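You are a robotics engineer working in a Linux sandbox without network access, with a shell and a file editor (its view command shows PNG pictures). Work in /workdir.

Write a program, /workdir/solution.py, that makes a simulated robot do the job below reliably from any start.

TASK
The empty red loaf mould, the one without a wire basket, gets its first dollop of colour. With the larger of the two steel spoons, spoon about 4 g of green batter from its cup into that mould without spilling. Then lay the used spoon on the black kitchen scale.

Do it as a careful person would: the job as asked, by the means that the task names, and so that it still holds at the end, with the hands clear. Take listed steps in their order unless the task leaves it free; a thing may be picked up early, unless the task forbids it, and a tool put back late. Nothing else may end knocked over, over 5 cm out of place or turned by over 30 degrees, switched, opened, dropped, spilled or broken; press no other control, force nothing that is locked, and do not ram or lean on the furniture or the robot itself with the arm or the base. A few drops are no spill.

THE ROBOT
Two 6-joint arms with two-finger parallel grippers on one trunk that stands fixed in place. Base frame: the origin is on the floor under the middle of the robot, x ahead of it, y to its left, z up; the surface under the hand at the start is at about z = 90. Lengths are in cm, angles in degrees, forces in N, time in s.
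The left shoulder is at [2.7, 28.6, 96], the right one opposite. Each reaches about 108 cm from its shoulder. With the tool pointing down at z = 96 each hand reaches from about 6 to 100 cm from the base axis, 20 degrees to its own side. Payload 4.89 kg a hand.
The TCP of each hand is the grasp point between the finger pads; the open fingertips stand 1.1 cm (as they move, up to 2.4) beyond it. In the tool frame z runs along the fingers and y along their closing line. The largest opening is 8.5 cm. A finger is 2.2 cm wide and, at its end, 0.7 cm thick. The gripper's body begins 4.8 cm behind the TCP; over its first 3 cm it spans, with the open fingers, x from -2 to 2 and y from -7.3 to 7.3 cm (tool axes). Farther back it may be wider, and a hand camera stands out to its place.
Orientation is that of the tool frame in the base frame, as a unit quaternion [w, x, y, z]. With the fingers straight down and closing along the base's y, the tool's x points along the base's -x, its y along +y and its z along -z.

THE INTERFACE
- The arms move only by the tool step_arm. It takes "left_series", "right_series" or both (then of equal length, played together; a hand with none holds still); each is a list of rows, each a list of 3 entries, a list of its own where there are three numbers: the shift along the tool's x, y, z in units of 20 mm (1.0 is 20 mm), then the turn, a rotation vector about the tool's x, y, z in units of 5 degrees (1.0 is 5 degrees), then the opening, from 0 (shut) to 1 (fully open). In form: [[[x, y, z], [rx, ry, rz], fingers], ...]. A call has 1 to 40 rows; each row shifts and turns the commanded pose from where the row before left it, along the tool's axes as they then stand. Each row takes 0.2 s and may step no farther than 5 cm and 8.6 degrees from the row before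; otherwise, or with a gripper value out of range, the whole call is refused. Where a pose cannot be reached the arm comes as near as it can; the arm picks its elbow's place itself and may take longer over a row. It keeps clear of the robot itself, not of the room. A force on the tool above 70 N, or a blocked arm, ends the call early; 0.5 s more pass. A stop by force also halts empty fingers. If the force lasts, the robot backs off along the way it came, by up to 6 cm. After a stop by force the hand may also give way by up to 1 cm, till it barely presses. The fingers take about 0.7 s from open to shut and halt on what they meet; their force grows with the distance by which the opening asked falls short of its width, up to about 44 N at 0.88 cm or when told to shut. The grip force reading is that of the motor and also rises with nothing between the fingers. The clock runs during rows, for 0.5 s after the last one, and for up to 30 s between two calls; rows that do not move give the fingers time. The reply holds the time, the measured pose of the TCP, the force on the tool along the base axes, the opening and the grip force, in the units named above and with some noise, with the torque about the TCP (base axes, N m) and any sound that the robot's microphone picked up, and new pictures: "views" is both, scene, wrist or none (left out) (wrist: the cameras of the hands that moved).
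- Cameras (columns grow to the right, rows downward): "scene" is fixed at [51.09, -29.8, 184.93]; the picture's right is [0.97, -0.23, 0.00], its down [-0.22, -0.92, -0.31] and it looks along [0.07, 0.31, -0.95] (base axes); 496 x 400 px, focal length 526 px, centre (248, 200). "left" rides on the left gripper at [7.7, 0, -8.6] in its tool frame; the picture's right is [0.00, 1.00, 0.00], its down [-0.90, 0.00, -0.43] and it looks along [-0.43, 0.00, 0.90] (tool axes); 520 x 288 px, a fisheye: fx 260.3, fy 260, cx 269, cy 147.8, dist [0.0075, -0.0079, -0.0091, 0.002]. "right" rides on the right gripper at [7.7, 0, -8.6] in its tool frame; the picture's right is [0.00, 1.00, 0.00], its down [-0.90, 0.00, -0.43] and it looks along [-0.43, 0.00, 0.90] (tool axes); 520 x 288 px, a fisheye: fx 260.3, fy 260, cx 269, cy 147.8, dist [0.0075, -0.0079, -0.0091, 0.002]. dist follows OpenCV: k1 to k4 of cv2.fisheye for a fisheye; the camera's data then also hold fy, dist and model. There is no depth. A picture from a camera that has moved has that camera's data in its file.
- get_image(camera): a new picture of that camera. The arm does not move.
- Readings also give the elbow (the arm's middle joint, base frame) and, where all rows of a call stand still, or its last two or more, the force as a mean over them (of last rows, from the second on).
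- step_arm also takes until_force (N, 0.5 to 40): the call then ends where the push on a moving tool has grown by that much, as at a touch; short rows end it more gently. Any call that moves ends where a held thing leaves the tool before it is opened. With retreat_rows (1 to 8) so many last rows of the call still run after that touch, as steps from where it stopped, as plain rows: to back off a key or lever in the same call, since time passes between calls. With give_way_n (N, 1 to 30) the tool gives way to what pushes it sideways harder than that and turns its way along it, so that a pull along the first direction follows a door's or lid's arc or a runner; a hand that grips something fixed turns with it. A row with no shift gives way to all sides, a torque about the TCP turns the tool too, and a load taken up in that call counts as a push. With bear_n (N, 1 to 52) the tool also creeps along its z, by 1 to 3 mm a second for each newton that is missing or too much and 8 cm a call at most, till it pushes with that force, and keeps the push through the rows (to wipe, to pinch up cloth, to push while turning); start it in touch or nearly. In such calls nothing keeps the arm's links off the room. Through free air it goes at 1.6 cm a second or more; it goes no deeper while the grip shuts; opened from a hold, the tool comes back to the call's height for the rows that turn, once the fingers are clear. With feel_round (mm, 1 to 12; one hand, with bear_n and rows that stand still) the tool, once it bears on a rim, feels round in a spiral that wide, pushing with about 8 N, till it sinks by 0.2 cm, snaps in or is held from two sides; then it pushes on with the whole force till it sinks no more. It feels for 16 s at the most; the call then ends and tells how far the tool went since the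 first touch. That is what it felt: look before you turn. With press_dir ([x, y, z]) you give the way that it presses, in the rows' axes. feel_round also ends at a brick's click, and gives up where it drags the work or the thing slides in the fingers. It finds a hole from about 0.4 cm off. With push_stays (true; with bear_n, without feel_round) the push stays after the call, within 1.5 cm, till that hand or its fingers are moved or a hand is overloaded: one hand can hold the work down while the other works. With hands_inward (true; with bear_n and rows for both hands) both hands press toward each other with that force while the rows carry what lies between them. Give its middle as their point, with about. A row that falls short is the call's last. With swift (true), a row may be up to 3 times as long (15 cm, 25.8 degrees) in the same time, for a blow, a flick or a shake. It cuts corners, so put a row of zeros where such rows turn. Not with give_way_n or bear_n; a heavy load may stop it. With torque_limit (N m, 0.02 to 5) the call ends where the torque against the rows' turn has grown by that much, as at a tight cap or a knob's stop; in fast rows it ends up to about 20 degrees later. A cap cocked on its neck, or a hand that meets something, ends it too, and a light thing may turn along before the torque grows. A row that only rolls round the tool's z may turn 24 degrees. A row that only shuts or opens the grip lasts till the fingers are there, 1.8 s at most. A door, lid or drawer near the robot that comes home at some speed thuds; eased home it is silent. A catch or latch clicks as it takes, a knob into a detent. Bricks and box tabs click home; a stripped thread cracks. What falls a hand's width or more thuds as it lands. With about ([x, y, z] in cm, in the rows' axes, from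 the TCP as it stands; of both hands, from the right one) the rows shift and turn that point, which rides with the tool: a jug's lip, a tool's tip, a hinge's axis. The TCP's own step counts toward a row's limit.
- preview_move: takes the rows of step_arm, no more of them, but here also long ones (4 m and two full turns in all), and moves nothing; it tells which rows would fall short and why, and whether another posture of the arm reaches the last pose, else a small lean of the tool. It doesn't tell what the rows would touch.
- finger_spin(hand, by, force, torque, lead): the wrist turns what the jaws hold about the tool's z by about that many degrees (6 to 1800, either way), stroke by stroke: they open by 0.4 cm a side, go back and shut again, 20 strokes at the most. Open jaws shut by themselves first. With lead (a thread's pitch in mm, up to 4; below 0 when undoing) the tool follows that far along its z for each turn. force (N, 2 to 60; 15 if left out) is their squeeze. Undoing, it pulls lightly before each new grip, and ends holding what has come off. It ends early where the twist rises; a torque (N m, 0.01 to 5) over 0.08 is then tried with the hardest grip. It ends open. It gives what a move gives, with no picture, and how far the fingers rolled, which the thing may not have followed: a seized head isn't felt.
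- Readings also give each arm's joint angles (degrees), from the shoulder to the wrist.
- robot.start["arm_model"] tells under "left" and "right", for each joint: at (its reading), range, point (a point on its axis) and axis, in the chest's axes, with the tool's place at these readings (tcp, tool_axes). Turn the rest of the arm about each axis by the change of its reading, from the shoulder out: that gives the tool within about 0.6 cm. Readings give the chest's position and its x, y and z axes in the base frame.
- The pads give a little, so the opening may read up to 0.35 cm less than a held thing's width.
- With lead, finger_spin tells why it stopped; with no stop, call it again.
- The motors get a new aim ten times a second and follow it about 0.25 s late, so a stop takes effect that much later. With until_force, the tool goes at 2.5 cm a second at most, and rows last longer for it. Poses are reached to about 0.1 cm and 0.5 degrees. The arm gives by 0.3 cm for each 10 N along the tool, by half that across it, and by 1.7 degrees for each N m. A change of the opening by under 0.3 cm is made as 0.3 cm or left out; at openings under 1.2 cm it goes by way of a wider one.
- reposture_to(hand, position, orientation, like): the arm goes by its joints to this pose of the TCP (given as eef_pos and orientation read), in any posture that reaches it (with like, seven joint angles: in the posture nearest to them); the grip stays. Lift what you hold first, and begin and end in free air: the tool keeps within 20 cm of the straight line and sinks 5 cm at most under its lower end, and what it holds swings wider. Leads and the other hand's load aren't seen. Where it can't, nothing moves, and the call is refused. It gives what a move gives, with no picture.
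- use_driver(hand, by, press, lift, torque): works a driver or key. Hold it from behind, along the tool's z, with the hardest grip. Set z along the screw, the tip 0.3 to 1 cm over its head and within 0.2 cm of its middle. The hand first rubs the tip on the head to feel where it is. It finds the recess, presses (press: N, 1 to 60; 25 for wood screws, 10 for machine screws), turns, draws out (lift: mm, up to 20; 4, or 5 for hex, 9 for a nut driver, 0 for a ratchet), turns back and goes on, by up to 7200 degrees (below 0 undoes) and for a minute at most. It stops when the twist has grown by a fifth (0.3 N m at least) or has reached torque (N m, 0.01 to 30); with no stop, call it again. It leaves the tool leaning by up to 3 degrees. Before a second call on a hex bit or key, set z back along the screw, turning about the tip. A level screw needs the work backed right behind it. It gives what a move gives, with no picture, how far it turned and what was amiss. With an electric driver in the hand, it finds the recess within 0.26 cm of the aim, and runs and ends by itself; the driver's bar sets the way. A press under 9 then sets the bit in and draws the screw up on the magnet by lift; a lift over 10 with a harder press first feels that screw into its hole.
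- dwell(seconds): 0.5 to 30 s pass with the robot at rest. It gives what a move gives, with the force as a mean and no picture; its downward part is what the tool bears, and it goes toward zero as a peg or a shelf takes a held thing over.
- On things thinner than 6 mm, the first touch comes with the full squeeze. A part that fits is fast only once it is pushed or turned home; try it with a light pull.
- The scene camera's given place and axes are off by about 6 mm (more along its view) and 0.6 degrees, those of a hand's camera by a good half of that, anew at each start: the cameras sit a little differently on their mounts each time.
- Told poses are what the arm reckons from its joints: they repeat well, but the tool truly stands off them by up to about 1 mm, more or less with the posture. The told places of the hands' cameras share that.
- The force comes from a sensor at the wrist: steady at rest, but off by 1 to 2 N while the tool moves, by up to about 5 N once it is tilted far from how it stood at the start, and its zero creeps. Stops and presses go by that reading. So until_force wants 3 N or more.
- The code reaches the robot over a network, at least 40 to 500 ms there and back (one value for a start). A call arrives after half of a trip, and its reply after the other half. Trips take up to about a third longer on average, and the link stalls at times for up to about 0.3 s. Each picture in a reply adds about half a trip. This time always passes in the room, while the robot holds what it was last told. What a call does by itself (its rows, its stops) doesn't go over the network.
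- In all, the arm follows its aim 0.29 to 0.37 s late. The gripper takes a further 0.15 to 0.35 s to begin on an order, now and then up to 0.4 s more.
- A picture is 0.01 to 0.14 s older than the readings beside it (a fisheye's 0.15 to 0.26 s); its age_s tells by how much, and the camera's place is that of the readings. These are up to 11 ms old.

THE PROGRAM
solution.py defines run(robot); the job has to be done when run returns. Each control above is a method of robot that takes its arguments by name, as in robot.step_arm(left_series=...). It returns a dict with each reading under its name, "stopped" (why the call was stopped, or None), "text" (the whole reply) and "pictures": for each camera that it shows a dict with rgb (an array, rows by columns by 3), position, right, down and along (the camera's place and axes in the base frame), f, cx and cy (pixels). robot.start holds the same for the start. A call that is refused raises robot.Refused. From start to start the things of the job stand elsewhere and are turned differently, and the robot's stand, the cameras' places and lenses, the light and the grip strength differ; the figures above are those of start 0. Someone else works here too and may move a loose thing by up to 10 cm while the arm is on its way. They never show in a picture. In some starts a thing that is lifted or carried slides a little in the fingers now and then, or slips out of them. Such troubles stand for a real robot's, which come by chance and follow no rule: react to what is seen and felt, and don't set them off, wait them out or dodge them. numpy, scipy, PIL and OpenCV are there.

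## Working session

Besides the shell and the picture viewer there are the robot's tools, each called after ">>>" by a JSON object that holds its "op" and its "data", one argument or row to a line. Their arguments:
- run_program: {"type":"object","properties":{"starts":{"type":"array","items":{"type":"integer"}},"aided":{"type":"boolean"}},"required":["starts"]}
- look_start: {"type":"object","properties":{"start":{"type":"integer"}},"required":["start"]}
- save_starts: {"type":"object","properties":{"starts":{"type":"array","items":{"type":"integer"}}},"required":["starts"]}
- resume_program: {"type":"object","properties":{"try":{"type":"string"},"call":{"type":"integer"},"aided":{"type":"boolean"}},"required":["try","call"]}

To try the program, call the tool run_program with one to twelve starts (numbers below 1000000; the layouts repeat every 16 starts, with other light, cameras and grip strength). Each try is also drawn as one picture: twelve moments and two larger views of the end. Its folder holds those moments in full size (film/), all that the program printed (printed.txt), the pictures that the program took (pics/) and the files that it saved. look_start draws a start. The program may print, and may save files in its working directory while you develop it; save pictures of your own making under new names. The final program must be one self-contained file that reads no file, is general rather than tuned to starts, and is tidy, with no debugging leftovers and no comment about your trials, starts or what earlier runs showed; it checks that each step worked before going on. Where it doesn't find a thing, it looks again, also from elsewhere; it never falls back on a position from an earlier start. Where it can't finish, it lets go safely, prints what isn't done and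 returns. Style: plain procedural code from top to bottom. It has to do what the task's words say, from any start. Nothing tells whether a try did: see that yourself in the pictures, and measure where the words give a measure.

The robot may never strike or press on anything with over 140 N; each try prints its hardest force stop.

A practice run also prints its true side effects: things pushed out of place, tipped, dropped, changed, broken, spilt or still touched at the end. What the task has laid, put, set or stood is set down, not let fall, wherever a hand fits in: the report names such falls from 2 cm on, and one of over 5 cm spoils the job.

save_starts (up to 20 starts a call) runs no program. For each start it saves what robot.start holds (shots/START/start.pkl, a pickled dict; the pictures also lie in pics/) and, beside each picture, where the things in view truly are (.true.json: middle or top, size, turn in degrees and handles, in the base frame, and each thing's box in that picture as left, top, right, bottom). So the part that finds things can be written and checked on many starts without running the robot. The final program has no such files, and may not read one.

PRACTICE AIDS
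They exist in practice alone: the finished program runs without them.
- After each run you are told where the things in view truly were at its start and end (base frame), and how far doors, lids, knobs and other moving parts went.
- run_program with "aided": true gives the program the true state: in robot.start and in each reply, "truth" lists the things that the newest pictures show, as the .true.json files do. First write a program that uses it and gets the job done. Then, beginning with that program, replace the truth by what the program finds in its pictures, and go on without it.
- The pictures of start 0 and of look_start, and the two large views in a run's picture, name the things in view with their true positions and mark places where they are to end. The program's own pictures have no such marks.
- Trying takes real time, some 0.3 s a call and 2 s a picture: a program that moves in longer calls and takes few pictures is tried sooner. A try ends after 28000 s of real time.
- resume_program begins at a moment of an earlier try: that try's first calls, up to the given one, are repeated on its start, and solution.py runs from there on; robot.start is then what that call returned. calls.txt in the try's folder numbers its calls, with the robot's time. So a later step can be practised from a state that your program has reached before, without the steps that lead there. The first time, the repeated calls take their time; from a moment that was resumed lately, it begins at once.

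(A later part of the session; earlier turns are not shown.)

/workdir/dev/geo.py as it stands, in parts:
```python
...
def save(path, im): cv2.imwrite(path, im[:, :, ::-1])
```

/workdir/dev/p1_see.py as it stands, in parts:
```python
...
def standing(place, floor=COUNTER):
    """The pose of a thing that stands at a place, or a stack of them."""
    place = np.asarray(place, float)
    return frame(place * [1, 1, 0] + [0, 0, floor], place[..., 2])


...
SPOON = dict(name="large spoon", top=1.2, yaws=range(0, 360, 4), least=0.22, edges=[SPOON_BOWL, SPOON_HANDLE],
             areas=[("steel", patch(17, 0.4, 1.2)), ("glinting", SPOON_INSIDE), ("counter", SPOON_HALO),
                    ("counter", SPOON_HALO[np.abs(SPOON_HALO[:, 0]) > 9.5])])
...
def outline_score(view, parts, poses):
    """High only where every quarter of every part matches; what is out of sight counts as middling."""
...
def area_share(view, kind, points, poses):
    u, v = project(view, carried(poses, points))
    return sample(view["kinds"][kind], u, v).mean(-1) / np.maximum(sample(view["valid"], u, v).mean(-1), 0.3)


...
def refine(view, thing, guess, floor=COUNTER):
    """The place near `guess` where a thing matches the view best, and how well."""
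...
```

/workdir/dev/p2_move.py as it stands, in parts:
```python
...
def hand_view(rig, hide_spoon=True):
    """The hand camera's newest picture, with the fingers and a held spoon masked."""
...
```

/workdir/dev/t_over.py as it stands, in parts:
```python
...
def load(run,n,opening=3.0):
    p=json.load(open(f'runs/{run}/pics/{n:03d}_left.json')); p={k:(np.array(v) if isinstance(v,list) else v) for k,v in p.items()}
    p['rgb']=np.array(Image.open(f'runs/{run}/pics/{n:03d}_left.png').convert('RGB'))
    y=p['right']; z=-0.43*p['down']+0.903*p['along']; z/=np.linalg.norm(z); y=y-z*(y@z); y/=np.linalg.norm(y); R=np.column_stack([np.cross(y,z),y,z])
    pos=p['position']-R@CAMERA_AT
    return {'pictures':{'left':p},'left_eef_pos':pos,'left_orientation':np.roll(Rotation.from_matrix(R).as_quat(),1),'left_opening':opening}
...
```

View /workdir/runs/035_start110/film.png

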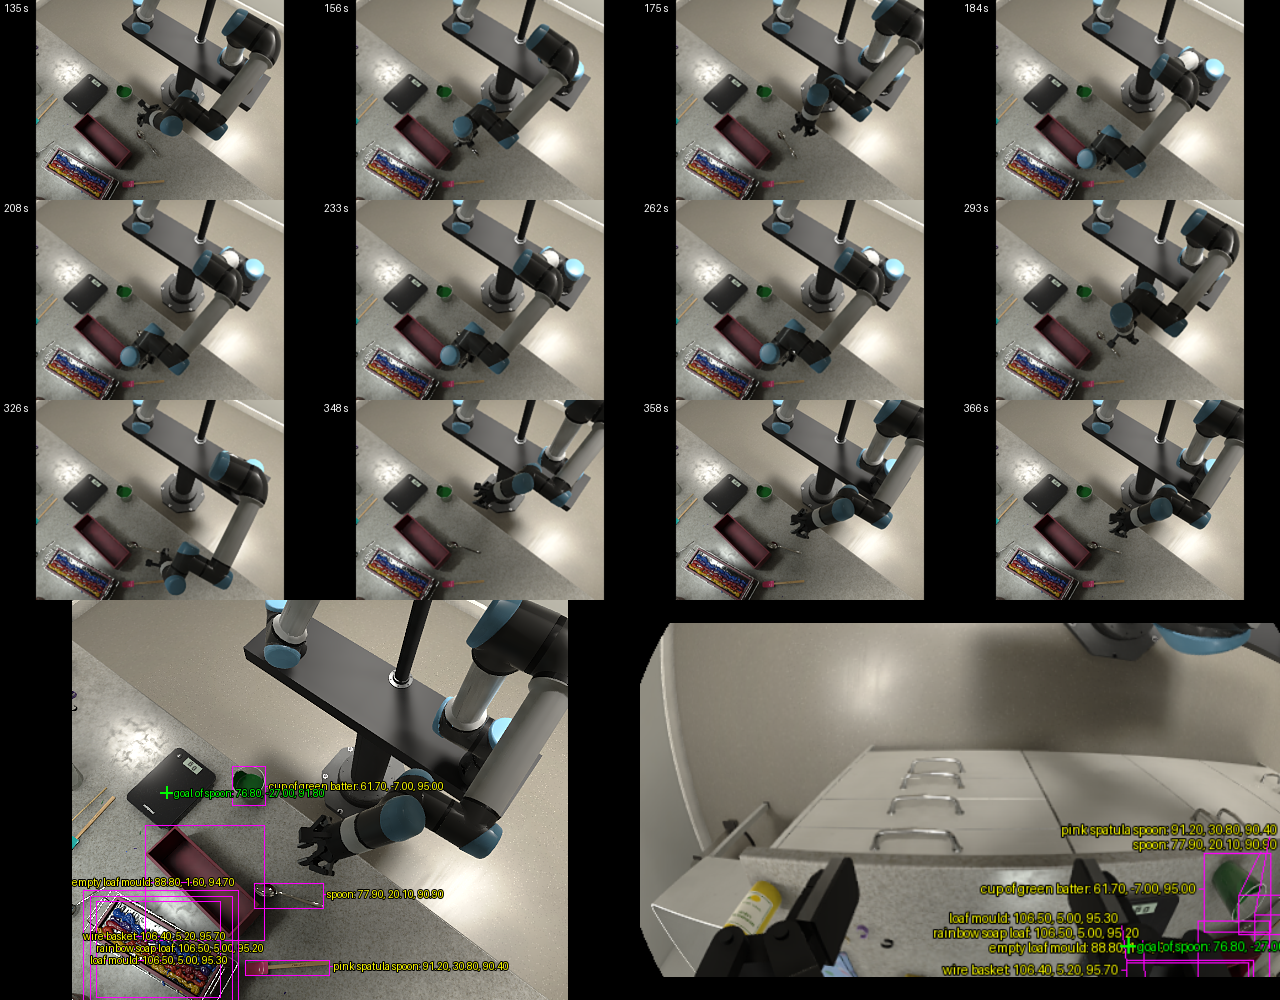

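```bash
cd /workdir; cat > dev/t_f3.py <<'E'
import sys, pickle, os, glob
os.chdir('/workdir'); exec(open('dev/p1_see.py').read()+open('dev/p2_move.py').read())
np.set_printoptions(precision=2,suppress=True,linewidth=200)
from PIL import Image
W=Image.new('RGB',(1560,576))
for i,f in enumerate(sorted(glob.glob('runs/035_*/d*_find_*.pkl'))[1:]):
    rig=pickle.load(open(f,'rb')); A=hand_view(rig)
    for guess in ([77.9,20.1,-66],[80.3,8,88]):
        p,s=refine(A,SPOON,guess); P=standing(p)[None]
        print(i,p,f"{s:.2f} o{outline_score(A,SPOON['edges'],P)[0]:.2f}",np.array([area_share(A,k,q,P)[0] for k,q in SPOON['areas']]))
    W.paste(Image.fromarray(rig['now']['pictures']['left']['rgb']),(520*i,0)); W.paste(Image.fromarray((A['kinds']['counter']*255).astype(np.uint8)),(520*i,288))
W.save('v/s110e.png')
E
python3 dev/t_f3.py
```

```text
0 [ 77.99  20.28 -65.43] 0.13 o0.44 [0.97 0.73 0.71 0.6 ]
0 [80.25  8.63 87.02] 0.17 o0.46 [0.93 0.75 0.69 0.75]
1 [ 78.05  20.71 -71.38] 0.05 o0.34 [0.97 0.81 0.66 0.3 ]
1 [80.3   7.77 88.23] 0.23 o0.54 [1.   0.86 0.71 0.7 ]
2 [ 78.17  20.73 -72.38] 0.06 o0.34 [0.97 0.86 0.64 0.32]
2 [80.53  8.32 89.39] 0.19 o0.55 [0.96 0.72 0.68 0.73]
```

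View /workdir/v/s110e.png

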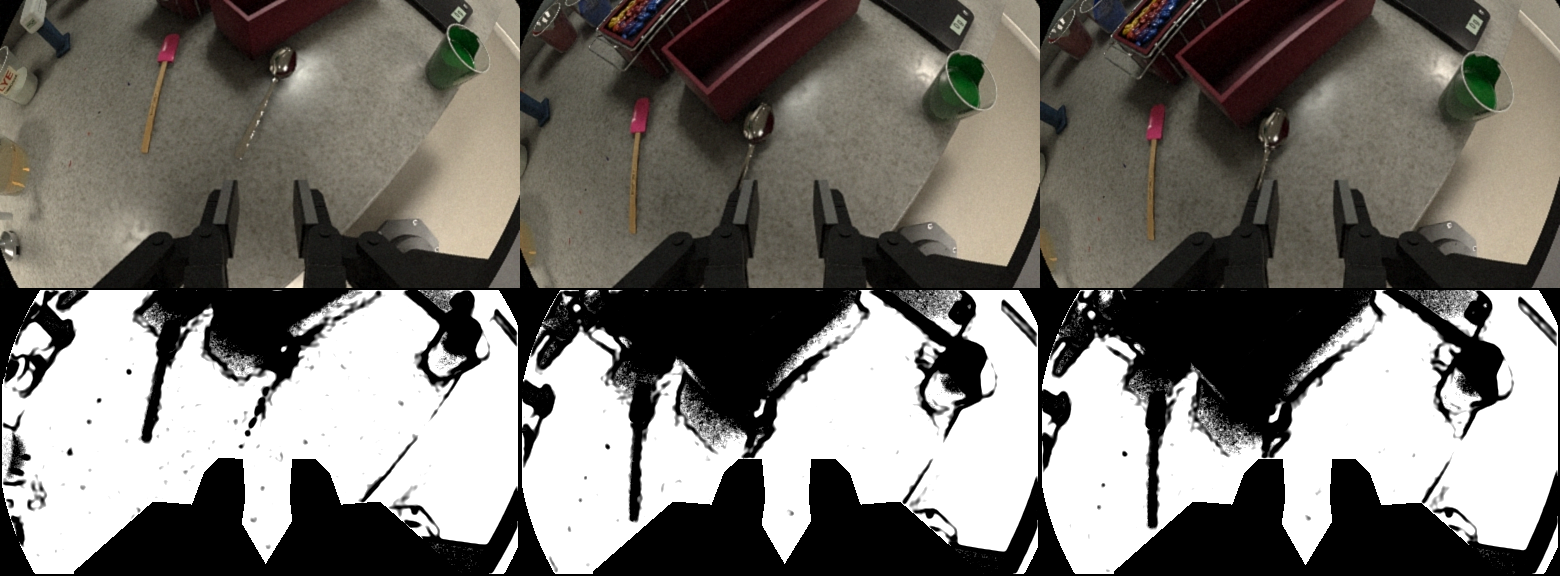

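```bash
cd /workdir; ls; ls dev; wc -l dev/p*.py; cat dev/build.sh
```

```text
dev
old
pics
runs
shots
solution.py
start0
v
build.sh
crop.py
dbg.py
e1.py
e2.py
e3.py
e4.py
e5.py
e6.py
e7.py
ed.py
fake.py
geo.py
k1.py
lib.py
mock.py
mont.py
mosaic.py
p1_see.py
p2_move.py
p3_job.py
see.py
t_dip.py
t_dip2.py
t_f3.py
t_fallen.py
t_fallen2.py
t_far.py
t_fing.py
t_hold.py
t_hold2.py
t_hold3.py
t_level.py
t_load.py
t_load0.py
t_load2.py
t_load3.py
t_near.py
t_near2.py
t_over.py
t_over2.py
t_plan.py
t_plan2.py
t_scene.py
t_slips.py
t_swivel.py
t_tmpl.py
t_tune.py
truths.py
v_dump.py
v_false.py
v_level.py
v_loads.py
v_sp.py
x1.py
x2.py
x3.py
x4.py
x5.py
x6.py
x7.py
x8.py
x9.py
y1.py
y2.py
y3.py
y4.py
  266 dev/p1_see.py
  303 dev/p2_move.py
  338 dev/p3_job.py
  907 total
#!/bin/bash
# usage: build.sh [extra files]
cd /workdir; cat dev/p1_see.py dev/p2_move.py dev/p3_job.py "$@" > solution.py; python3 -c "import ast;ast.parse(open('solution.py').read())"
```

```bash
cd /workdir; cat dev/p1_see.py
```

```text
"""Spoons about 4 g of green batter into the empty loaf mould, then lays the spoon on the kitchen scale.

The left hand does the work. Lengths are in cm and angles in degrees. A pose is a 4 x 4 matrix; a place is
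(x, y, yaw) on the counter. `rig` holds the robot, its newest reading and what is known about the things.
"""
from itertools import islice, product

import cv2
import numpy as np
from scipy import fft
from scipy.spatial.transform import Rotation

WANTED_GRAMS = 4.0
COUNTER = 90.0
WORK_AREA = np.array([75.0, 15.0]), (30, 60)  # its middle and half its size
SWEEPS = [[(70, 45), (70, 15), (72, -18)], [(68, 65), (88, 55), (88, 25), (88, -8)]]
NOT_YET_SEEN = (-1000, 0, 0)
RIGHT_HAND_REST = np.array([36.0, -58.0, 120.0])
LIFT = 13.0  # a height that clears cup and mould
AJAR = 0.35  # the opening for going round the spoon's handle
ON_EDGES = 0.42  # the fingers stand farther apart than this on the handle's edges, and nearer on its faces
NECK = 2.1  # where the spoon is gripped, from its middle: near its centre of weight, and too narrow to creep
SMALLEST_SLIPS = np.array([0.8, 0.4, 0.8, 2, 8.5, 11.5])  # x, y, z, yaw, dip and roll that the camera can tell from none
BOWL = np.array([6.45, 0.0, 1.6])  # the middle of the bowl's rim, in the spoon's axes

# The hand in the tool's axes: its camera, balls (x, y, z, radius) that enclose it, and the hulls of a finger.
CAMERA_AT = np.array([7.7, 0.0, -8.6])
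FINGER_BALLS = np.array([[0, 1.9, 1.3, 1.3], [0, 3.3, -2.2, 1.9], [0, 4.8, -5.0, 1.4], [0, 5.6, -7.1, 1.4]])
HAND_BALLS = np.vstack([FINGER_BALLS, FINGER_BALLS * [1, -1, 1, 1],
                        [0, 0, -10, 4.3], [7.7, 0, -9.5, 3.5], [0, 0, -17, 4.5], [0, 0, -24, 6]])
FINGER_HULLS = [np.array([[x, y, z] for x in (-1.1, 1.1) for y, z in ((1.5, 2.3), (2.3, 2.3), (2.8, 1), (2.9, -3), (1.5, -3))]),
                np.array([[x, y, z] for x in (-2.0, 1.6) for y, z in ((1.4, -2), (4.3, -1.9), (6.5, -7), (0, -7), (0, -4.8))])]


class Setback(Exception):
    """A step went wrong in a way that another look and another go can mend."""


class OutOfReach(Setback):
    """The arm cannot take up a pose."""


class Unfinished(Exception):
    """The job cannot be finished."""


# ---------------------------------------------------------------- geometry

def frame(position=(0, 0, 0), yaw=0.0, pitch=0.0, roll=0.0):
    """A pose, or a stack of them; positive pitch dips the x axis."""
    angles = np.stack(np.broadcast_arrays(yaw, pitch, roll), -1)
    pose = np.zeros(np.broadcast_shapes(np.shape(position)[:-1], angles.shape[:-1]) + (4, 4))
    pose[..., :3, :3] = Rotation.from_euler("ZYX", angles, degrees=True).as_matrix()
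    pose[..., :3, 3], pose[..., 3, 3] = position, 1
    return pose


def standing(place, floor=COUNTER):
    """The pose of a thing that stands at a place, or a stack of them."""
    place = np.asarray(place, float)
    return frame(place * [1, 1, 0] + [0, 0, floor], place[..., 2])


def carried(pose, points):
    """Points given in a pose's own axes, in the base frame."""
    return points @ pose[..., :3, :3].swapaxes(-1, -2) + pose[..., None, :3, 3]


def outline(corners, spacing):
    """Evenly spaced points along a polyline, and a second set a little farther along it."""
    corners = np.asarray(corners, float)
    steps = np.diff(corners, axis=0)
    ends = np.r_[0, np.cumsum(np.linalg.norm(steps, axis=1))]
    at = np.arange(spacing / 2, ends[-1], spacing)
    piece = np.searchsorted(ends, at) - 1
    tangents = steps[piece] / np.diff(ends)[piece, None]
    points = corners[piece] + tangents * (at - ends[piece])[:, None]
    return np.stack([points, points + 0.1 * tangents])


def both_sides(corners, spacing):
    half = outline(corners, spacing)
    return np.concatenate([half, half * [1, -1, 1]], axis=1)


def half_oval(length, width, z, x=0.0, taper=0.0):
    angle = np.linspace(0, np.pi, 25)
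    return np.column_stack([x + length / 2 * np.cos(angle), width / 2 * np.sin(angle) * (1 - taper * np.cos(angle)), np.full(25, z)])


def box_edges(length, width, z, corner):
    a, b = length / 2, width / 2
    ends = [outline([[x, corner - b, z], [x, b - corner, z]], 0.4) for x in (-a, a)]
    return [both_sides([[corner - a, b, z], [a - corner, b, z]], 0.6), np.concatenate(ends, axis=1)]


def patch(length, width, z, counts=(13, 5)):
    xs, ys = np.meshgrid(np.linspace(-0.5, 0.5, counts[0]) * length, np.linspace(-0.5, 0.5, counts[1]) * width)
    return np.column_stack([xs.ravel(), ys.ravel(), np.full(xs.size, z)])


# ---------------------------------------------------------------- what the things look like
# Each has its edges, in parts that must all match, and areas that must show a certain kind of surface.

SPOON_BOWL = both_sides(half_oval(5.9, 3.8, 1.6, x=6.47, taper=0.14)[:-2], 0.25)
SPOON_HANDLE = both_sides([[-9.4, 0, 0.3], [-9.3, 0.35, 0.3], [-8.9, 0.56, 0.25], [-6.5, 0.57, 0.2], [-5, 0.52, 0.4],
                           [-3, 0.44, 0.75], [0, 0.3, 1.35], [2, 0.24, 1.7], [3, 0.27, 1.65]], 0.3)
SPOON_INSIDE = both_sides(half_oval(4.8, 2.9, 1.5, x=6.47), 0.3)[0]
SPOON_HALO = both_sides([[-11, 0, 0], [-10.5, 1.8, 0], [2, 1.8, 0], [4.5, 3.4, 0], [9, 3.2, 0], [11.2, 1.2, 0], [11.2, 0, 0]], 0.6)[0]

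SPOON = dict(name="large spoon", top=1.2, yaws=range(0, 360, 4), least=0.22, edges=[SPOON_BOWL, SPOON_HANDLE],
             areas=[("steel", patch(17, 0.4, 1.2)), ("glinting", SPOON_INSIDE), ("counter", SPOON_HALO),
                    ("counter", SPOON_HALO[np.abs(SPOON_HALO[:, 0]) > 9.5])])
CUP = dict(name="cup of green batter", top=10.0, yaws=[0], least=0.3, edges=[both_sides(half_oval(8.64, 8.64, 10.0), 0.3)],
           areas=[("batter", patch(5, 5, 7.5))])
MOULD = dict(name="empty mould", top=9.5, yaws=range(0, 180, 2), least=0.45, edges=box_edges(30.8, 10.4, 9.5, 0.2),
             areas=[("red", patch(28, 8, 9.5))])
SCALE = dict(name="kitchen scale", top=1.8, yaws=range(0, 180, 2), least=0.3, edges=box_edges(22, 17, 1.6, 2.0),
             areas=[("black", patch(19, 14, 1.8))])
CROWDED_SPOON = dict(SPOON, areas=[*SPOON["areas"][:3], ("counter", SPOON_HALO[SPOON_HALO[:, 0] < -9.5])])
OVERTURN = frame((0, 0, 1.85), roll=180)
OVERTURNED_SPOON = dict(CROWDED_SPOON, edges=[carried(OVERTURN, part) for part in SPOON["edges"]])
SPOON_ON_PAN = dict(SPOON, least=0.25, areas=[SPOON["areas"][0], ("black", SPOON_HALO[np.abs(SPOON_HALO[:, 0]) < 7])])

OPEN_PADS = np.concatenate([both_sides([[1.1, 4.97, 1], [1.1, 4.26, 1], [-1.1, 4.26, 1], [-1.1, 4.26, -2.6]], 0.15),
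                            both_sides([[1.1, 4.44, 1], [1.1, 4.44, -2.6], [1.1, 4.97, -2.6], [1.1, 4.97, 1]], 0.15)], axis=1)


# ---------------------------------------------------------------- seeing

def ramp(value, zero, one):
    return np.clip((value - zero) / (one - zero), 0, 1)


def project(view, points):
    x, y, z = np.moveaxis((points - view["position"]) @ view["axes"], -1, 0)
    if "dist" in view:
        radius = np.hypot(x, y) + 1e-9
        angle = np.arctan2(radius, z)
        gain = angle * np.polyval([*view["dist"][::-1], 1], angle ** 2) / radius
    else:
        gain = 1 / np.maximum(z, 1e-3)
    return view["cx"] + view["f"] * gain * x, view["cy"] + view.get("fy", view["f"]) * gain * y


def sample(image, u, v):
    flat = [np.asarray(c, np.float32).reshape(-1, np.shape(c)[-1]) for c in (u, v)]
    return cv2.remap(np.asarray(image, np.float32), *flat, cv2.INTER_LINEAR).reshape(np.shape(u) + image.shape[2:])


def edge_field(rgb, valid, faintest=3):
    """Per pixel the cosine and sine of twice the edge's direction, fading where the contrast is only grain."""
    smooth = cv2.GaussianBlur(np.sqrt(rgb + 4), (0, 0), 0.8)
    gx, gy = cv2.Sobel(smooth, cv2.CV_32F, 1, 0), cv2.Sobel(smooth, cv2.CV_32F, 0, 1)
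    xx, yy, xy = (gx * gx).sum(-1), (gy * gy).sum(-1), (gx * gy).sum(-1)
    grain = faintest * np.median((xx + yy)[valid]) if valid.any() else 1.0
    return (np.dstack([yy - xx, -2 * xy]) * (valid / (xx + yy + grain + 1e-3))[..., None]).astype(np.float32)


def make_view(picture, hidden=None):
    """A picture with its colours balanced on the grey counter, its edges, and maps of the kinds of surface."""
    rgb = picture["rgb"].astype(np.float32)
    v, u = np.indices(rgb.shape[:2])
    valid = (np.minimum(u, u[:, ::-1]) > 1) & (np.minimum(v, v[::-1]) > 1)
    if "dist" in picture:
        valid &= np.hypot(u - picture["cx"], v - picture["cy"]) < 272
    if hidden is not None:
        valid &= ~hidden
    greys = rgb[valid & (rgb.min(-1) > 0.65 * rgb.max(-1)) & (rgb.min(-1) > 45) & (rgb.max(-1) < 240)]
    if len(greys) > 500:
        rgb = rgb * np.float32(128 / np.median(greys, axis=0))
    field = edge_field(rgb, valid)
    r, g, b = np.moveaxis(rgb, -1, 0)
    green = ramp((g - np.maximum(r, b)) / (g + 12), 0.12, 0.27)
    red = ramp((r - g) / (r + 6), 0.15, 0.3) * (b > 0.8 * g - 3)
    grey = ramp(np.ptp(rgb, axis=-1) / (rgb.max(-1) + 20), 0.33, 0.2)
    black = ramp(rgb.max(-1), 96, 64) * (1 - red)
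    plain = ramp(cv2.GaussianBlur(np.linalg.norm(field, axis=-1), (0, 0), 1.5), 0.7, 0.45)
    steel = np.maximum(grey, green)
    glinting = steel * ramp(cv2.GaussianBlur(np.linalg.norm(edge_field(rgb, valid, 30), axis=-1), (0, 0), 1.5), 0.08, 0.3)
    batter = cv2.dilate(green, np.ones((15, 15))) * np.maximum(green, ramp(g, 130, 170))
    kinds = dict(green=green, batter=batter, red=red, black=black, steel=steel, glinting=glinting, counter=plain * grey * ramp(g, 30, 50))
    return dict(picture, axes=np.column_stack([picture["right"], picture["down"], picture["along"]]), rgb=rgb, field=field,
                valid=valid.astype(np.float32), kinds={name: np.float32(kind * valid) for name, kind in kinds.items()})


def edge_match(view, edges, poses):
    """For each pose and each point of `edges`, how well the picture has an edge along it, and whether it is in sight."""
    (u, v), (u2, v2) = (project(view, carried(poses, points)) for points in edges)
    angle = 2 * np.arctan2(v2 - v, u2 - u)
    field = sample(view["field"], u, v)
    return field[..., 0] * np.cos(angle) + field[..., 1] * np.sin(angle), sample(view["valid"], u, v)


def edge_score(view, edges, poses):
    """The mean match of the edges in sight."""
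    match, seen = edge_match(view, edges, poses)
    return match.mean(-1) / np.maximum(seen.mean(-1), 0.3)


def outline_score(view, parts, poses):
    """High only where every quarter of every part matches; what is out of sight counts as middling."""
    quarters = []
    for part in parts:
        match, seen = edge_match(view, part, poses)
        quarters += [piece.mean(-1) for piece in np.array_split(match + 0.3 * (1 - seen), 4, axis=-1)]
    return np.exp(np.log(np.maximum(quarters, 0.04)).mean(0))


def area_share(view, kind, points, poses):
    u, v = project(view, carried(poses, points))
    return sample(view["kinds"][kind], u, v).mean(-1) / np.maximum(sample(view["valid"], u, v).mean(-1), 0.3)


def climb(score, start, spread, count=250):
    """The best-scoring parameters near `start` and their score, by ever narrower random search."""
    random = np.random.default_rng(0)
    best, spread = np.array(start, float), np.array(spread, float)
    for _ in range(7):
        tries = np.vstack([best, best + spread * random.normal(size=(count, len(best)))])
        scores = score(tries)
        order = np.argsort(-scores)
        best, spread = tries[order[0]], 0.35 * spread + 0.5 * tries[order[:count // 15]].std(0)
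    return best, scores[order[0]]


def refine(view, thing, guess, floor=COUNTER):
    """The place near `guess` where a thing matches the view best, and how well."""
    def score(places):
        poses = standing(places, floor)
        shares = [area_share(view, kind, points, poses) for kind, points in thing["areas"]]
        return outline_score(view, thing["edges"], poses) * np.prod(shares, axis=0)

    return climb(score, guess, [0.35, 0.35, 1.5 * (len(thing["yaws"]) > 1)])


def find(view, thing, centre, reach, floor=COUNTER):
    """The three best matches of a thing within `reach` (x, y) of `centre`, as (place, score), best first."""
    cell, size = 0.25, max(np.abs(part[0, :, :2]).max() for part in thing["edges"]) + 3
    xs, ys = (c + np.arange(-r - size, r + size, cell) for c, r in zip(centre, reach))
    grid = np.dstack([*np.meshgrid(xs, ys), np.full((len(ys), len(xs)), floor + thing["top"])])
    u, v = project(view, grid)
    valid = cv2.erode(sample(view["valid"], u, v), np.ones((5, 5))) > 0.99
    shape = [fft.next_fast_len(n) for n in valid.shape]
    edges = fft.fft2(edge_field(sample(view["rgb"], u, v), valid).view(np.complex64)[..., 0], shape)
    kinds = {kind: fft.fft2(np.where(valid, sample(view["kinds"][kind], u, v), 0.5), shape) for kind, _ in thing["areas"]}

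    def correlate(spectrum, points, weights):
        stencil = np.zeros(shape, np.complex64)
        np.add.at(stencil, tuple(np.round(points[:, 1::-1].T / cell).astype(int)), weights / len(points))
        return np.maximum(fft.ifft2(spectrum * np.conj(fft.fft2(stencil))).real[:len(ys), :len(xs)], 0.01)

    best, best_yaw = np.zeros(valid.shape), np.zeros(valid.shape)
    for yaw in thing["yaws"]:
        turn = frame(yaw=yaw)
        parts = [correlate(edges, p, ((q - p) @ [10, 10j, 0]) ** 2) for p, q in (carried(turn, part) for part in thing["edges"])]
        shares = [correlate(kinds[kind], carried(turn, points), 1.0) for kind, points in thing["areas"]]
        score = np.prod(parts, axis=0) ** (1 / len(parts)) * np.prod(shares, axis=0)
        best, best_yaw = np.maximum(best, score), np.where(score > best, yaw, best_yaw)
    best[(np.abs(grid[..., :2] - centre[:2]) > reach).any(-1)] = 0
    found = []
    for _ in range(3):
        peak = np.unravel_index(best.argmax(), best.shape)
        found.append(refine(view, thing, [*grid[peak][:2], best_yaw[peak]], floor))
        best[np.linalg.norm(grid - grid[peak], axis=-1) < 3] = 0
    return sorted(found, key=lambda match: -match[1])
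```

```bash
cd /workdir; cat dev/p2_move.py
```

```text
# ---------------------------------------------------------------- the arm

def grasp(along, lean, flipped=False):
    """The tool's pose in the spoon's axes, with the fingertips round the handle and just off the counter."""
    tips = (along, 0, 0.2 + 1.1 * np.sin(np.radians(abs(lean))))
    return frame(tips, 180 * flipped, -lean, 180) @ frame((0, 0, -2.4))


SLANTED = grasp(NECK, 40)
FROM_ABOVE = [grasp(along, lean, flipped) for lean in (0, 20, -20) for along in (1.4, -2.6) for flipped in (False, True)]
AT_HANDLE_END = [grasp(-7, lean * side, side < 0) for lean in (30, 20, 0, -20) for side in (1, -1)]


def raised(pose, height):
    return frame((0, 0, height)) @ pose


def tool_pose(reading, side="left"):
    pose = frame(reading[side + "_eef_pos"])
    pose[:3, :3] = Rotation.from_quat(np.roll(reading[side + "_orientation"], -1)).as_matrix()
    return pose


def arm_model(start):
    """The left arm's six moving joints, in the base frame."""
    model, moving = start["arm_model"]["left"], [0, 1, 3, 4, 5, 6]
    chest = frame(start["chest position"])
    chest[:3, :3] = np.transpose(start["chest axes"])
    tool = frame(model["tcp"])
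    tool[:3, :3] = np.transpose(model["tool_axes"])
    axes = np.array(model["axis"])[moving] @ chest[:3, :3].T
    return dict(moving=moving, at=np.array(model["at"])[moving], range=np.array(model["range"])[moving], tool=chest @ tool,
                points=carried(chest, np.array(model["point"])[moving]), axes=axes / np.linalg.norm(axes, axis=1)[:, None])


def forward(arm, joints):
    """The tool's pose at these joint angles, and a point and the axis of each joint."""
    turns = Rotation.from_rotvec(arm["axes"] * (joints - arm["at"])[:, None], degrees=True).as_matrix()
    pose, points, axes = np.eye(4), [], []
    for point, axis, turn in zip(arm["points"], arm["axes"], turns):
        points.append(pose[:3, :3] @ point + pose[:3, 3])
        axes.append(pose[:3, :3] @ axis)
        pose[:3, 3] += pose[:3, :3] @ (point - turn @ point)
        pose[:3, :3] = pose[:3, :3] @ turn
    return pose @ arm["tool"], np.array(points), np.array(axes)


def joints_for(arm, target):
    """Joint angles that reach a pose well inside their ranges and with the elbow bent, or None."""
    joints = arm["at"].copy()
    for _ in range(30):
        tool, points, axes = forward(arm, joints)
        miss = np.r_[target[:3, 3] - tool[:3, 3], 20 * Rotation.from_matrix(target[:3, :3] @ tool[:3, :3].T).as_rotvec()]
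        if np.abs(miss).max() < 0.05:
            joints[5] = (joints[5] + 180) % 360 - 180
            inside = (arm["range"][:, 0] + 5 < joints) & (joints < arm["range"][:, 1] - 5)
            return joints if inside.all() and joints[2] > 14 and 12 < joints[4] < 168 else None
        jacobian = np.vstack([np.cross(axes, tool[:3, 3] - points).T, 20 * axes.T])
        change = np.degrees(np.linalg.solve(jacobian.T @ jacobian + 0.2 * np.eye(6), jacobian.T @ miss))
        joints += change * min(1, 25 / np.abs(change[:5]).max())
    return None


def distances_beside(rig, points):
    """For the cup and for the mould, how far each point lies outside its rim as seen from above; negative inside."""
    poses = [standing(rig["places"].get(thing["name"], NOT_YET_SEEN)) for thing in (CUP, MOULD)]
    cup, mould = (carried(np.linalg.inv(pose), points)[..., :2] for pose in poses)
    beyond = np.abs(mould) - (15.2, 5.0)
    return np.array([np.linalg.norm(cup, axis=-1) - 4.3, np.linalg.norm(np.maximum(beyond, 0), axis=-1) + np.minimum(beyond.max(-1), 0)])


def clearance(rig, target):
    """The least gap of the wrist to the counter, and of hand and wrist to cup and mould; far below zero if out of reach."""
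    joints = joints_for(rig["arm"], target)
    if joints is None:
        return -100.0
    inward = np.sign(HAND_BALLS[:, :3]) * [0, 1.2 * (rig["hold"] is not None), 0]
    wrist = np.linspace(*forward(rig["arm"], joints)[1][3:5], 3)
    centres = np.vstack([carried(target, HAND_BALLS[:, :3] - inward), wrist])
    radii, heights = np.r_[HAND_BALLS[:, 3], [7.5] * 3], centres[:, 2] - COUNTER
    gaps = np.hypot(distances_beside(rig, centres), np.maximum(heights - CUP["top"], 0)) - radii
    return min(gaps.min(), (heights - radii)[-3:].min())


def rows_through(pose, targets, fingers, stride):
    rows = []
    for target in targets:
        shift = target[:3, 3] - pose[:3, 3]
        turn = Rotation.from_matrix(pose[:3, :3].T @ target[:3, :3]).as_rotvec(degrees=True)
        count = int(max(np.linalg.norm(shift) / stride, np.linalg.norm(turn) / 7.5)) + 1
        for i in range(count):
            axes = pose[:3, :3] @ Rotation.from_rotvec(turn * i / count, degrees=True).as_matrix()
            rows.append([(shift @ axes / count / 2).tolist(), (turn / count / 5).tolist(), fingers])
        pose = target
    return rows


def move(rig, targets, stride=4.0, rest=0, look=False, until_force=None):
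    """Moves the left tool through poses and rests for some rows. Tells whether it ended at a touch."""
    rows = rows_through(tool_pose(rig["now"]), targets, rig["fingers"], stride)
    rows += [[[0, 0, 0], [0, 0, 0], rig["fingers"]]] * (rest + 2 * look)
    for first in range(0, len(rows), 40):
        options = {"until_force": until_force} if until_force else {}
        if look and first + 40 >= len(rows):
            options["views"] = "wrist"
        opening = rig["now"]["left_opening"]
        rig["now"] = rig["robot"].step_arm(left_series=rows[first:first + 40], **options)
        stopped = rig["now"]["stopped"]
        if rig["hold"] is not None:
            if stopped:
                rig["now"] = rig["robot"].dwell(seconds=0.5)
            if rig["now"]["left_opening"] < 0.15:
                rig["places"][SPOON["name"]] = (tool_pose(rig["now"]) @ rig["hold"])[:3, 3] * [1, 1, 0]
                rig.update(hold=None, fallen=True)
                raise Setback("the spoon has slipped out of the fingers")
            if rig["now"]["left_opening"] < ON_EDGES <= opening:
                raise Setback("the spoon has turned on its side in the fingers")
        if stopped and until_force:
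            return True
        if stopped:
            raise Setback(f"a move was stopped ({stopped})")
    return False


def travel(rig, target, look=False):
    """Goes to a pose, rising over cup and mould, and the long way round where the wrist's stop lies between."""
    arm, here = rig["arm"], tool_pose(rig["now"])
    start, end = np.array(rig["now"]["left_joint angles"])[arm["moving"]], joints_for(arm, target)
    if end is None:
        raise OutOfReach("a pose is out of reach")
    count = int(max(np.abs(end - start).max() / 6, np.linalg.norm(target[:3, 3] - here[:3, 3]) / 3)) + 1
    shares = np.linspace(0, 1, count + 1)[:, None]
    path = frame(here[:3, 3] + shares * (target[:3, 3] - here[:3, 3]))
    if abs(end[5] - start[5]) > 70:
        path[:, :3, :3] = [forward(arm, joints)[0][:3, :3] for joints in start + shares * (end - start)]
        path[0], path[-1] = here, target
    else:
        turn = Rotation.from_matrix(target[:3, :3] @ here[:3, :3].T).as_rotvec()
        path[:, :3, :3] = Rotation.from_rotvec(shares * turn).as_matrix() @ here[:3, :3]
    low = np.array([[0, 0, 2.4]])
    if rig["hold"] is not None:
        low = np.vstack([low, carried(rig["hold"], patch(18.9, 2, 0))])
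    points = carried(path, low)
    berth = 25 if target[2, 3] > COUNTER + CUP["top"] else 15
    needed = COUNTER + np.clip(berth - distances_beside(rig, points).min(0), 2.5, 13.5)
    lifts = np.maximum(needed - points[..., 2], 0).max(-1)
    lifts = np.max(lifts - 1.5 * np.abs(shares - shares.T) * count, axis=1)
    path = [raised(pose, lift) for pose, lift in zip(path, lifts)]
    move(rig, path[int(lifts[0] < 0.3):] + [target] * int(lifts[-1] > 0), look=look)
    if np.linalg.norm(tool_pose(rig["now"])[:3, 3] - target[:3, 3]) > 1.5:
        raise OutOfReach("the hand fell short of its aim")


def set_fingers(rig, opening):
    rig["fingers"] = opening
    move(rig, [], rest=4)
    return rig["now"]["left_opening"]


# ---------------------------------------------------------------- finding the things

def measure_camera_shift(start):
    """How far the hand camera sits off its given place, in the tool's axes, from where it shows the open finger pads."""
    view, tool = make_view(start["pictures"]["left"]), tool_pose(start)
    shift, score = climb(lambda shifts: edge_score(view, OPEN_PADS, tool @ frame(-shifts)), (0, 0, 0), [0.35] * 3, count=600)
    return shift if score > 0.5 else np.zeros(3)


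def hand_view(rig, hide_spoon=True):
    """The hand camera's newest picture, with the fingers and a held spoon masked."""
    if "left" not in (rig["now"].get("pictures") or {}):
        move(rig, [], look=True)
    picture, tool = dict(rig["now"]["pictures"]["left"]), tool_pose(rig["now"])
    picture["position"] = picture["position"] + tool[:3, :3] @ rig["camera_shift"]
    picture["axes"] = np.column_stack([picture["right"], picture["down"], picture["along"]])
    inward = np.array([0, (3.0 - rig["now"]["left_opening"]) / 2, 0])
    shapes = [carried(tool, (part - inward) * [1, side, 1]) for part in FINGER_HULLS for side in (-1, 1)]
    if hide_spoon and rig["hold"] is not None:
        shapes += [carried(tool @ rig["hold"], np.vstack([SPOON_BOWL[0], [NECK, 0, 1.6]]))]
    hidden = np.zeros(picture["rgb"].shape[:2], np.uint8)
    for shape in shapes:
        cv2.fillConvexPoly(hidden, cv2.convexHull(np.column_stack(project(picture, shape)).astype(np.int32)), 1)
    return make_view(picture, cv2.dilate(hidden, np.ones((9, 9))) > 0)


def scene_view(rig):
    return make_view(rig["robot"].get_image(camera="scene")["pictures"]["scene"])


def working_yaw(rig, spot):
    """A heading for the hand over a spot: away from the shoulder, and well short of the wrist's stop."""
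    x, y = spot[:2] - rig["arm"]["points"][0, :2]
    return np.degrees(np.arctan2(y, x)) - 25


def viewpoint(rig, thing, spot):
    """The tool pose, with a held spoon level, from which the camera sees a spot clear of fingers and spoon."""
    tool = frame(yaw=working_yaw(rig, spot)) @ (SLANTED if rig["hold"] is None else np.linalg.inv(rig["hold"]))
    sight = (-0.23, 0, 0.97) if rig["hold"] is None else (-0.22, 0.33 if spot[0] < WORK_AREA[0][0] else -0.33, 0.92)
    tool[:3, 3] = [*spot[:2], COUNTER + thing["top"]] - tool[:3, :3] @ (CAMERA_AT + 36 * np.array(sight))
    return tool


def spots_to_search(rig, thing):
    """Where the thing was last seen, then where the scene camera shows its like, then all along the counter.
    Each spot comes with whether a good match points to it."""
    if thing["name"] in rig["places"]:
        yield rig["places"][thing["name"]], True
    for sweep in SWEEPS:
        for place, score in find(scene_view(rig), thing, *WORK_AREA):
            if score > 0.5 * thing["least"] and np.linalg.norm(place[:2] - rig["arm"]["points"][0, :2]) < 106:
                yield place, score > thing["least"]
        for spot in sweep:
            yield np.array(spot, float), False


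def locate(rig, thing):
    """Finds a thing in the middle of the hand camera's picture and notes its place. A faint match counts only
    where another view has shown the thing well."""
    for spot, expected in spots_to_search(rig, thing):
        for _ in range(3):
            try:
                travel(rig, viewpoint(rig, thing, spot), look=True)
            except OutOfReach:
                break
            place, score = find(hand_view(rig), thing, spot, (16, 16))[0]
            faint, off = score < thing["least"], np.linalg.norm(place[:2] - spot[:2])
            if score < 0.6 * thing["least"]:
                break
            if off < 4:
                if faint and not (expected and off < 2):
                    break
                rig["places"][thing["name"]] = place
                return place
            spot, expected = place, not faint
    raise Unfinished(f"the {thing['name']} was not found")


def locate_spoon(rig):
    """Looks for the spoon lying free, and then for it with its bowl against another thing."""
    try:
        return locate(rig, SPOON)
    except Unfinished:
        return locate(rig, CROWDED_SPOON)


def still_there(rig, thing, least):
    """Checks from close by that a thing is where it was seen, and notes its place more exactly."""
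    view, seen = hand_view(rig), rig["places"][thing["name"]]
    edges, spread = np.concatenate(thing["edges"], axis=1), np.array([0.3, 0.3, 1.2 * (len(thing["yaws"]) > 1)])

    def score(places):
        return edge_score(view, edges, standing(places)) - 0.02 * np.linalg.norm((places - seen) * [1, 1, 0.3], axis=1) ** 2

    place, match = climb(score, seen, spread)
    if match > least:
        rig["places"][thing["name"]] = place
    return match > least


def measure_hold(rig):
    """Notes how the spoon now sits in the fingers: it may have slid, dipped or rolled about its sloping neck."""
    view, tool = hand_view(rig, hide_spoon=False), tool_pose(rig["now"])
    neck, likely = frame((NECK - 1, 0, 1.5), pitch=-10), np.array([0.4, 0.08, 0.25, 0.3, 5.0, 12.0])

    def holds(slips):
        return np.linalg.inv(SLANTED) @ neck @ frame(slips[..., :3], *slips[..., 3:].T) @ np.linalg.inv(neck)

    def score(slips):
        return outline_score(view, [SPOON_BOWL], tool @ holds(slips)) - 0.015 * np.log1p((slips / likely) ** 2).sum(-1)

    guesses = [rig["slip"]] + [[0, 0, 0, 0, dip, roll] for dip, roll in ((0, -15), (0, 15), (10, 0))]
    slip, match = max((climb(score, guess, likely * 0.7, count=600) for guess in guesses), key=lambda fit: fit[1])
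    if match > 0.3 and (np.abs(slip - rig["slip"]) > SMALLEST_SLIPS).any():
        rig["slip"], rig["hold"] = slip, holds(slip)
    return match > 0.3


def measure_load(rig):
    """The grams of batter on the level spoon, from the size of the blob: light green, set off by its own dark reflection."""
    view, bowl = hand_view(rig, hide_spoon=False), tool_pose(rig["now"]) @ rig["hold"] @ frame(BOWL + [1, 0, 0])
    per_cm = np.ptp(project(view, carried(bowl, np.array([[0, -0.5, 0], [0, 0.5, 0]])))[0])
    light, green = cv2.GaussianBlur(np.log(view["rgb"] @ [1, 0.25, 1] + 20), (0, 0), 0.7), view["kinds"]["green"]
    angles = np.linspace(0, 2 * np.pi, 72, endpoint=False)
    bulges = np.array([np.cos(2 * angles), np.sin(3 * angles), np.cos(4 * angles)])

    def score(ovals):
        u, v, radius = np.maximum(ovals[:, :3], 0.35).T[..., None]
        radii = radius * per_cm * (1 + np.clip(ovals[:, 3:], (-0.16, -0.06, -0.06), 0.06) @ bulges)

        def ring(image, beyond):
            return sample(image, u + (radii + beyond) * np.cos(angles), v + (radii + beyond) * np.sin(angles))

        edge = np.tanh((ring(light, -1.2) - ring(light, 1.2)) / 0.2) * ring(green, -3) * ring(green, 1.5)
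        return (edge * radius ** 0.3).mean(-1)

    middles = np.column_stack(project(view, carried(bowl, patch(2.7, 1.2, 0, (28, 13)))))
    sizes = [np.array([[*middle, radius, 0, 0, 0] for middle in middles]) for radius in np.arange(0.4, 1.8, 0.05)]
    fits = [climb(score, ovals[score(ovals).argmax()], [0.7, 1.5, 0.03, 0.05, 0.02, 0.02], count=150) for ovals in sizes]
    oval, match = max(fits, key=lambda fit: fit[1])
    return float(2.68 * max(oval[2], 0.35) ** 2.5) if match > 0.45 else 0.0
```

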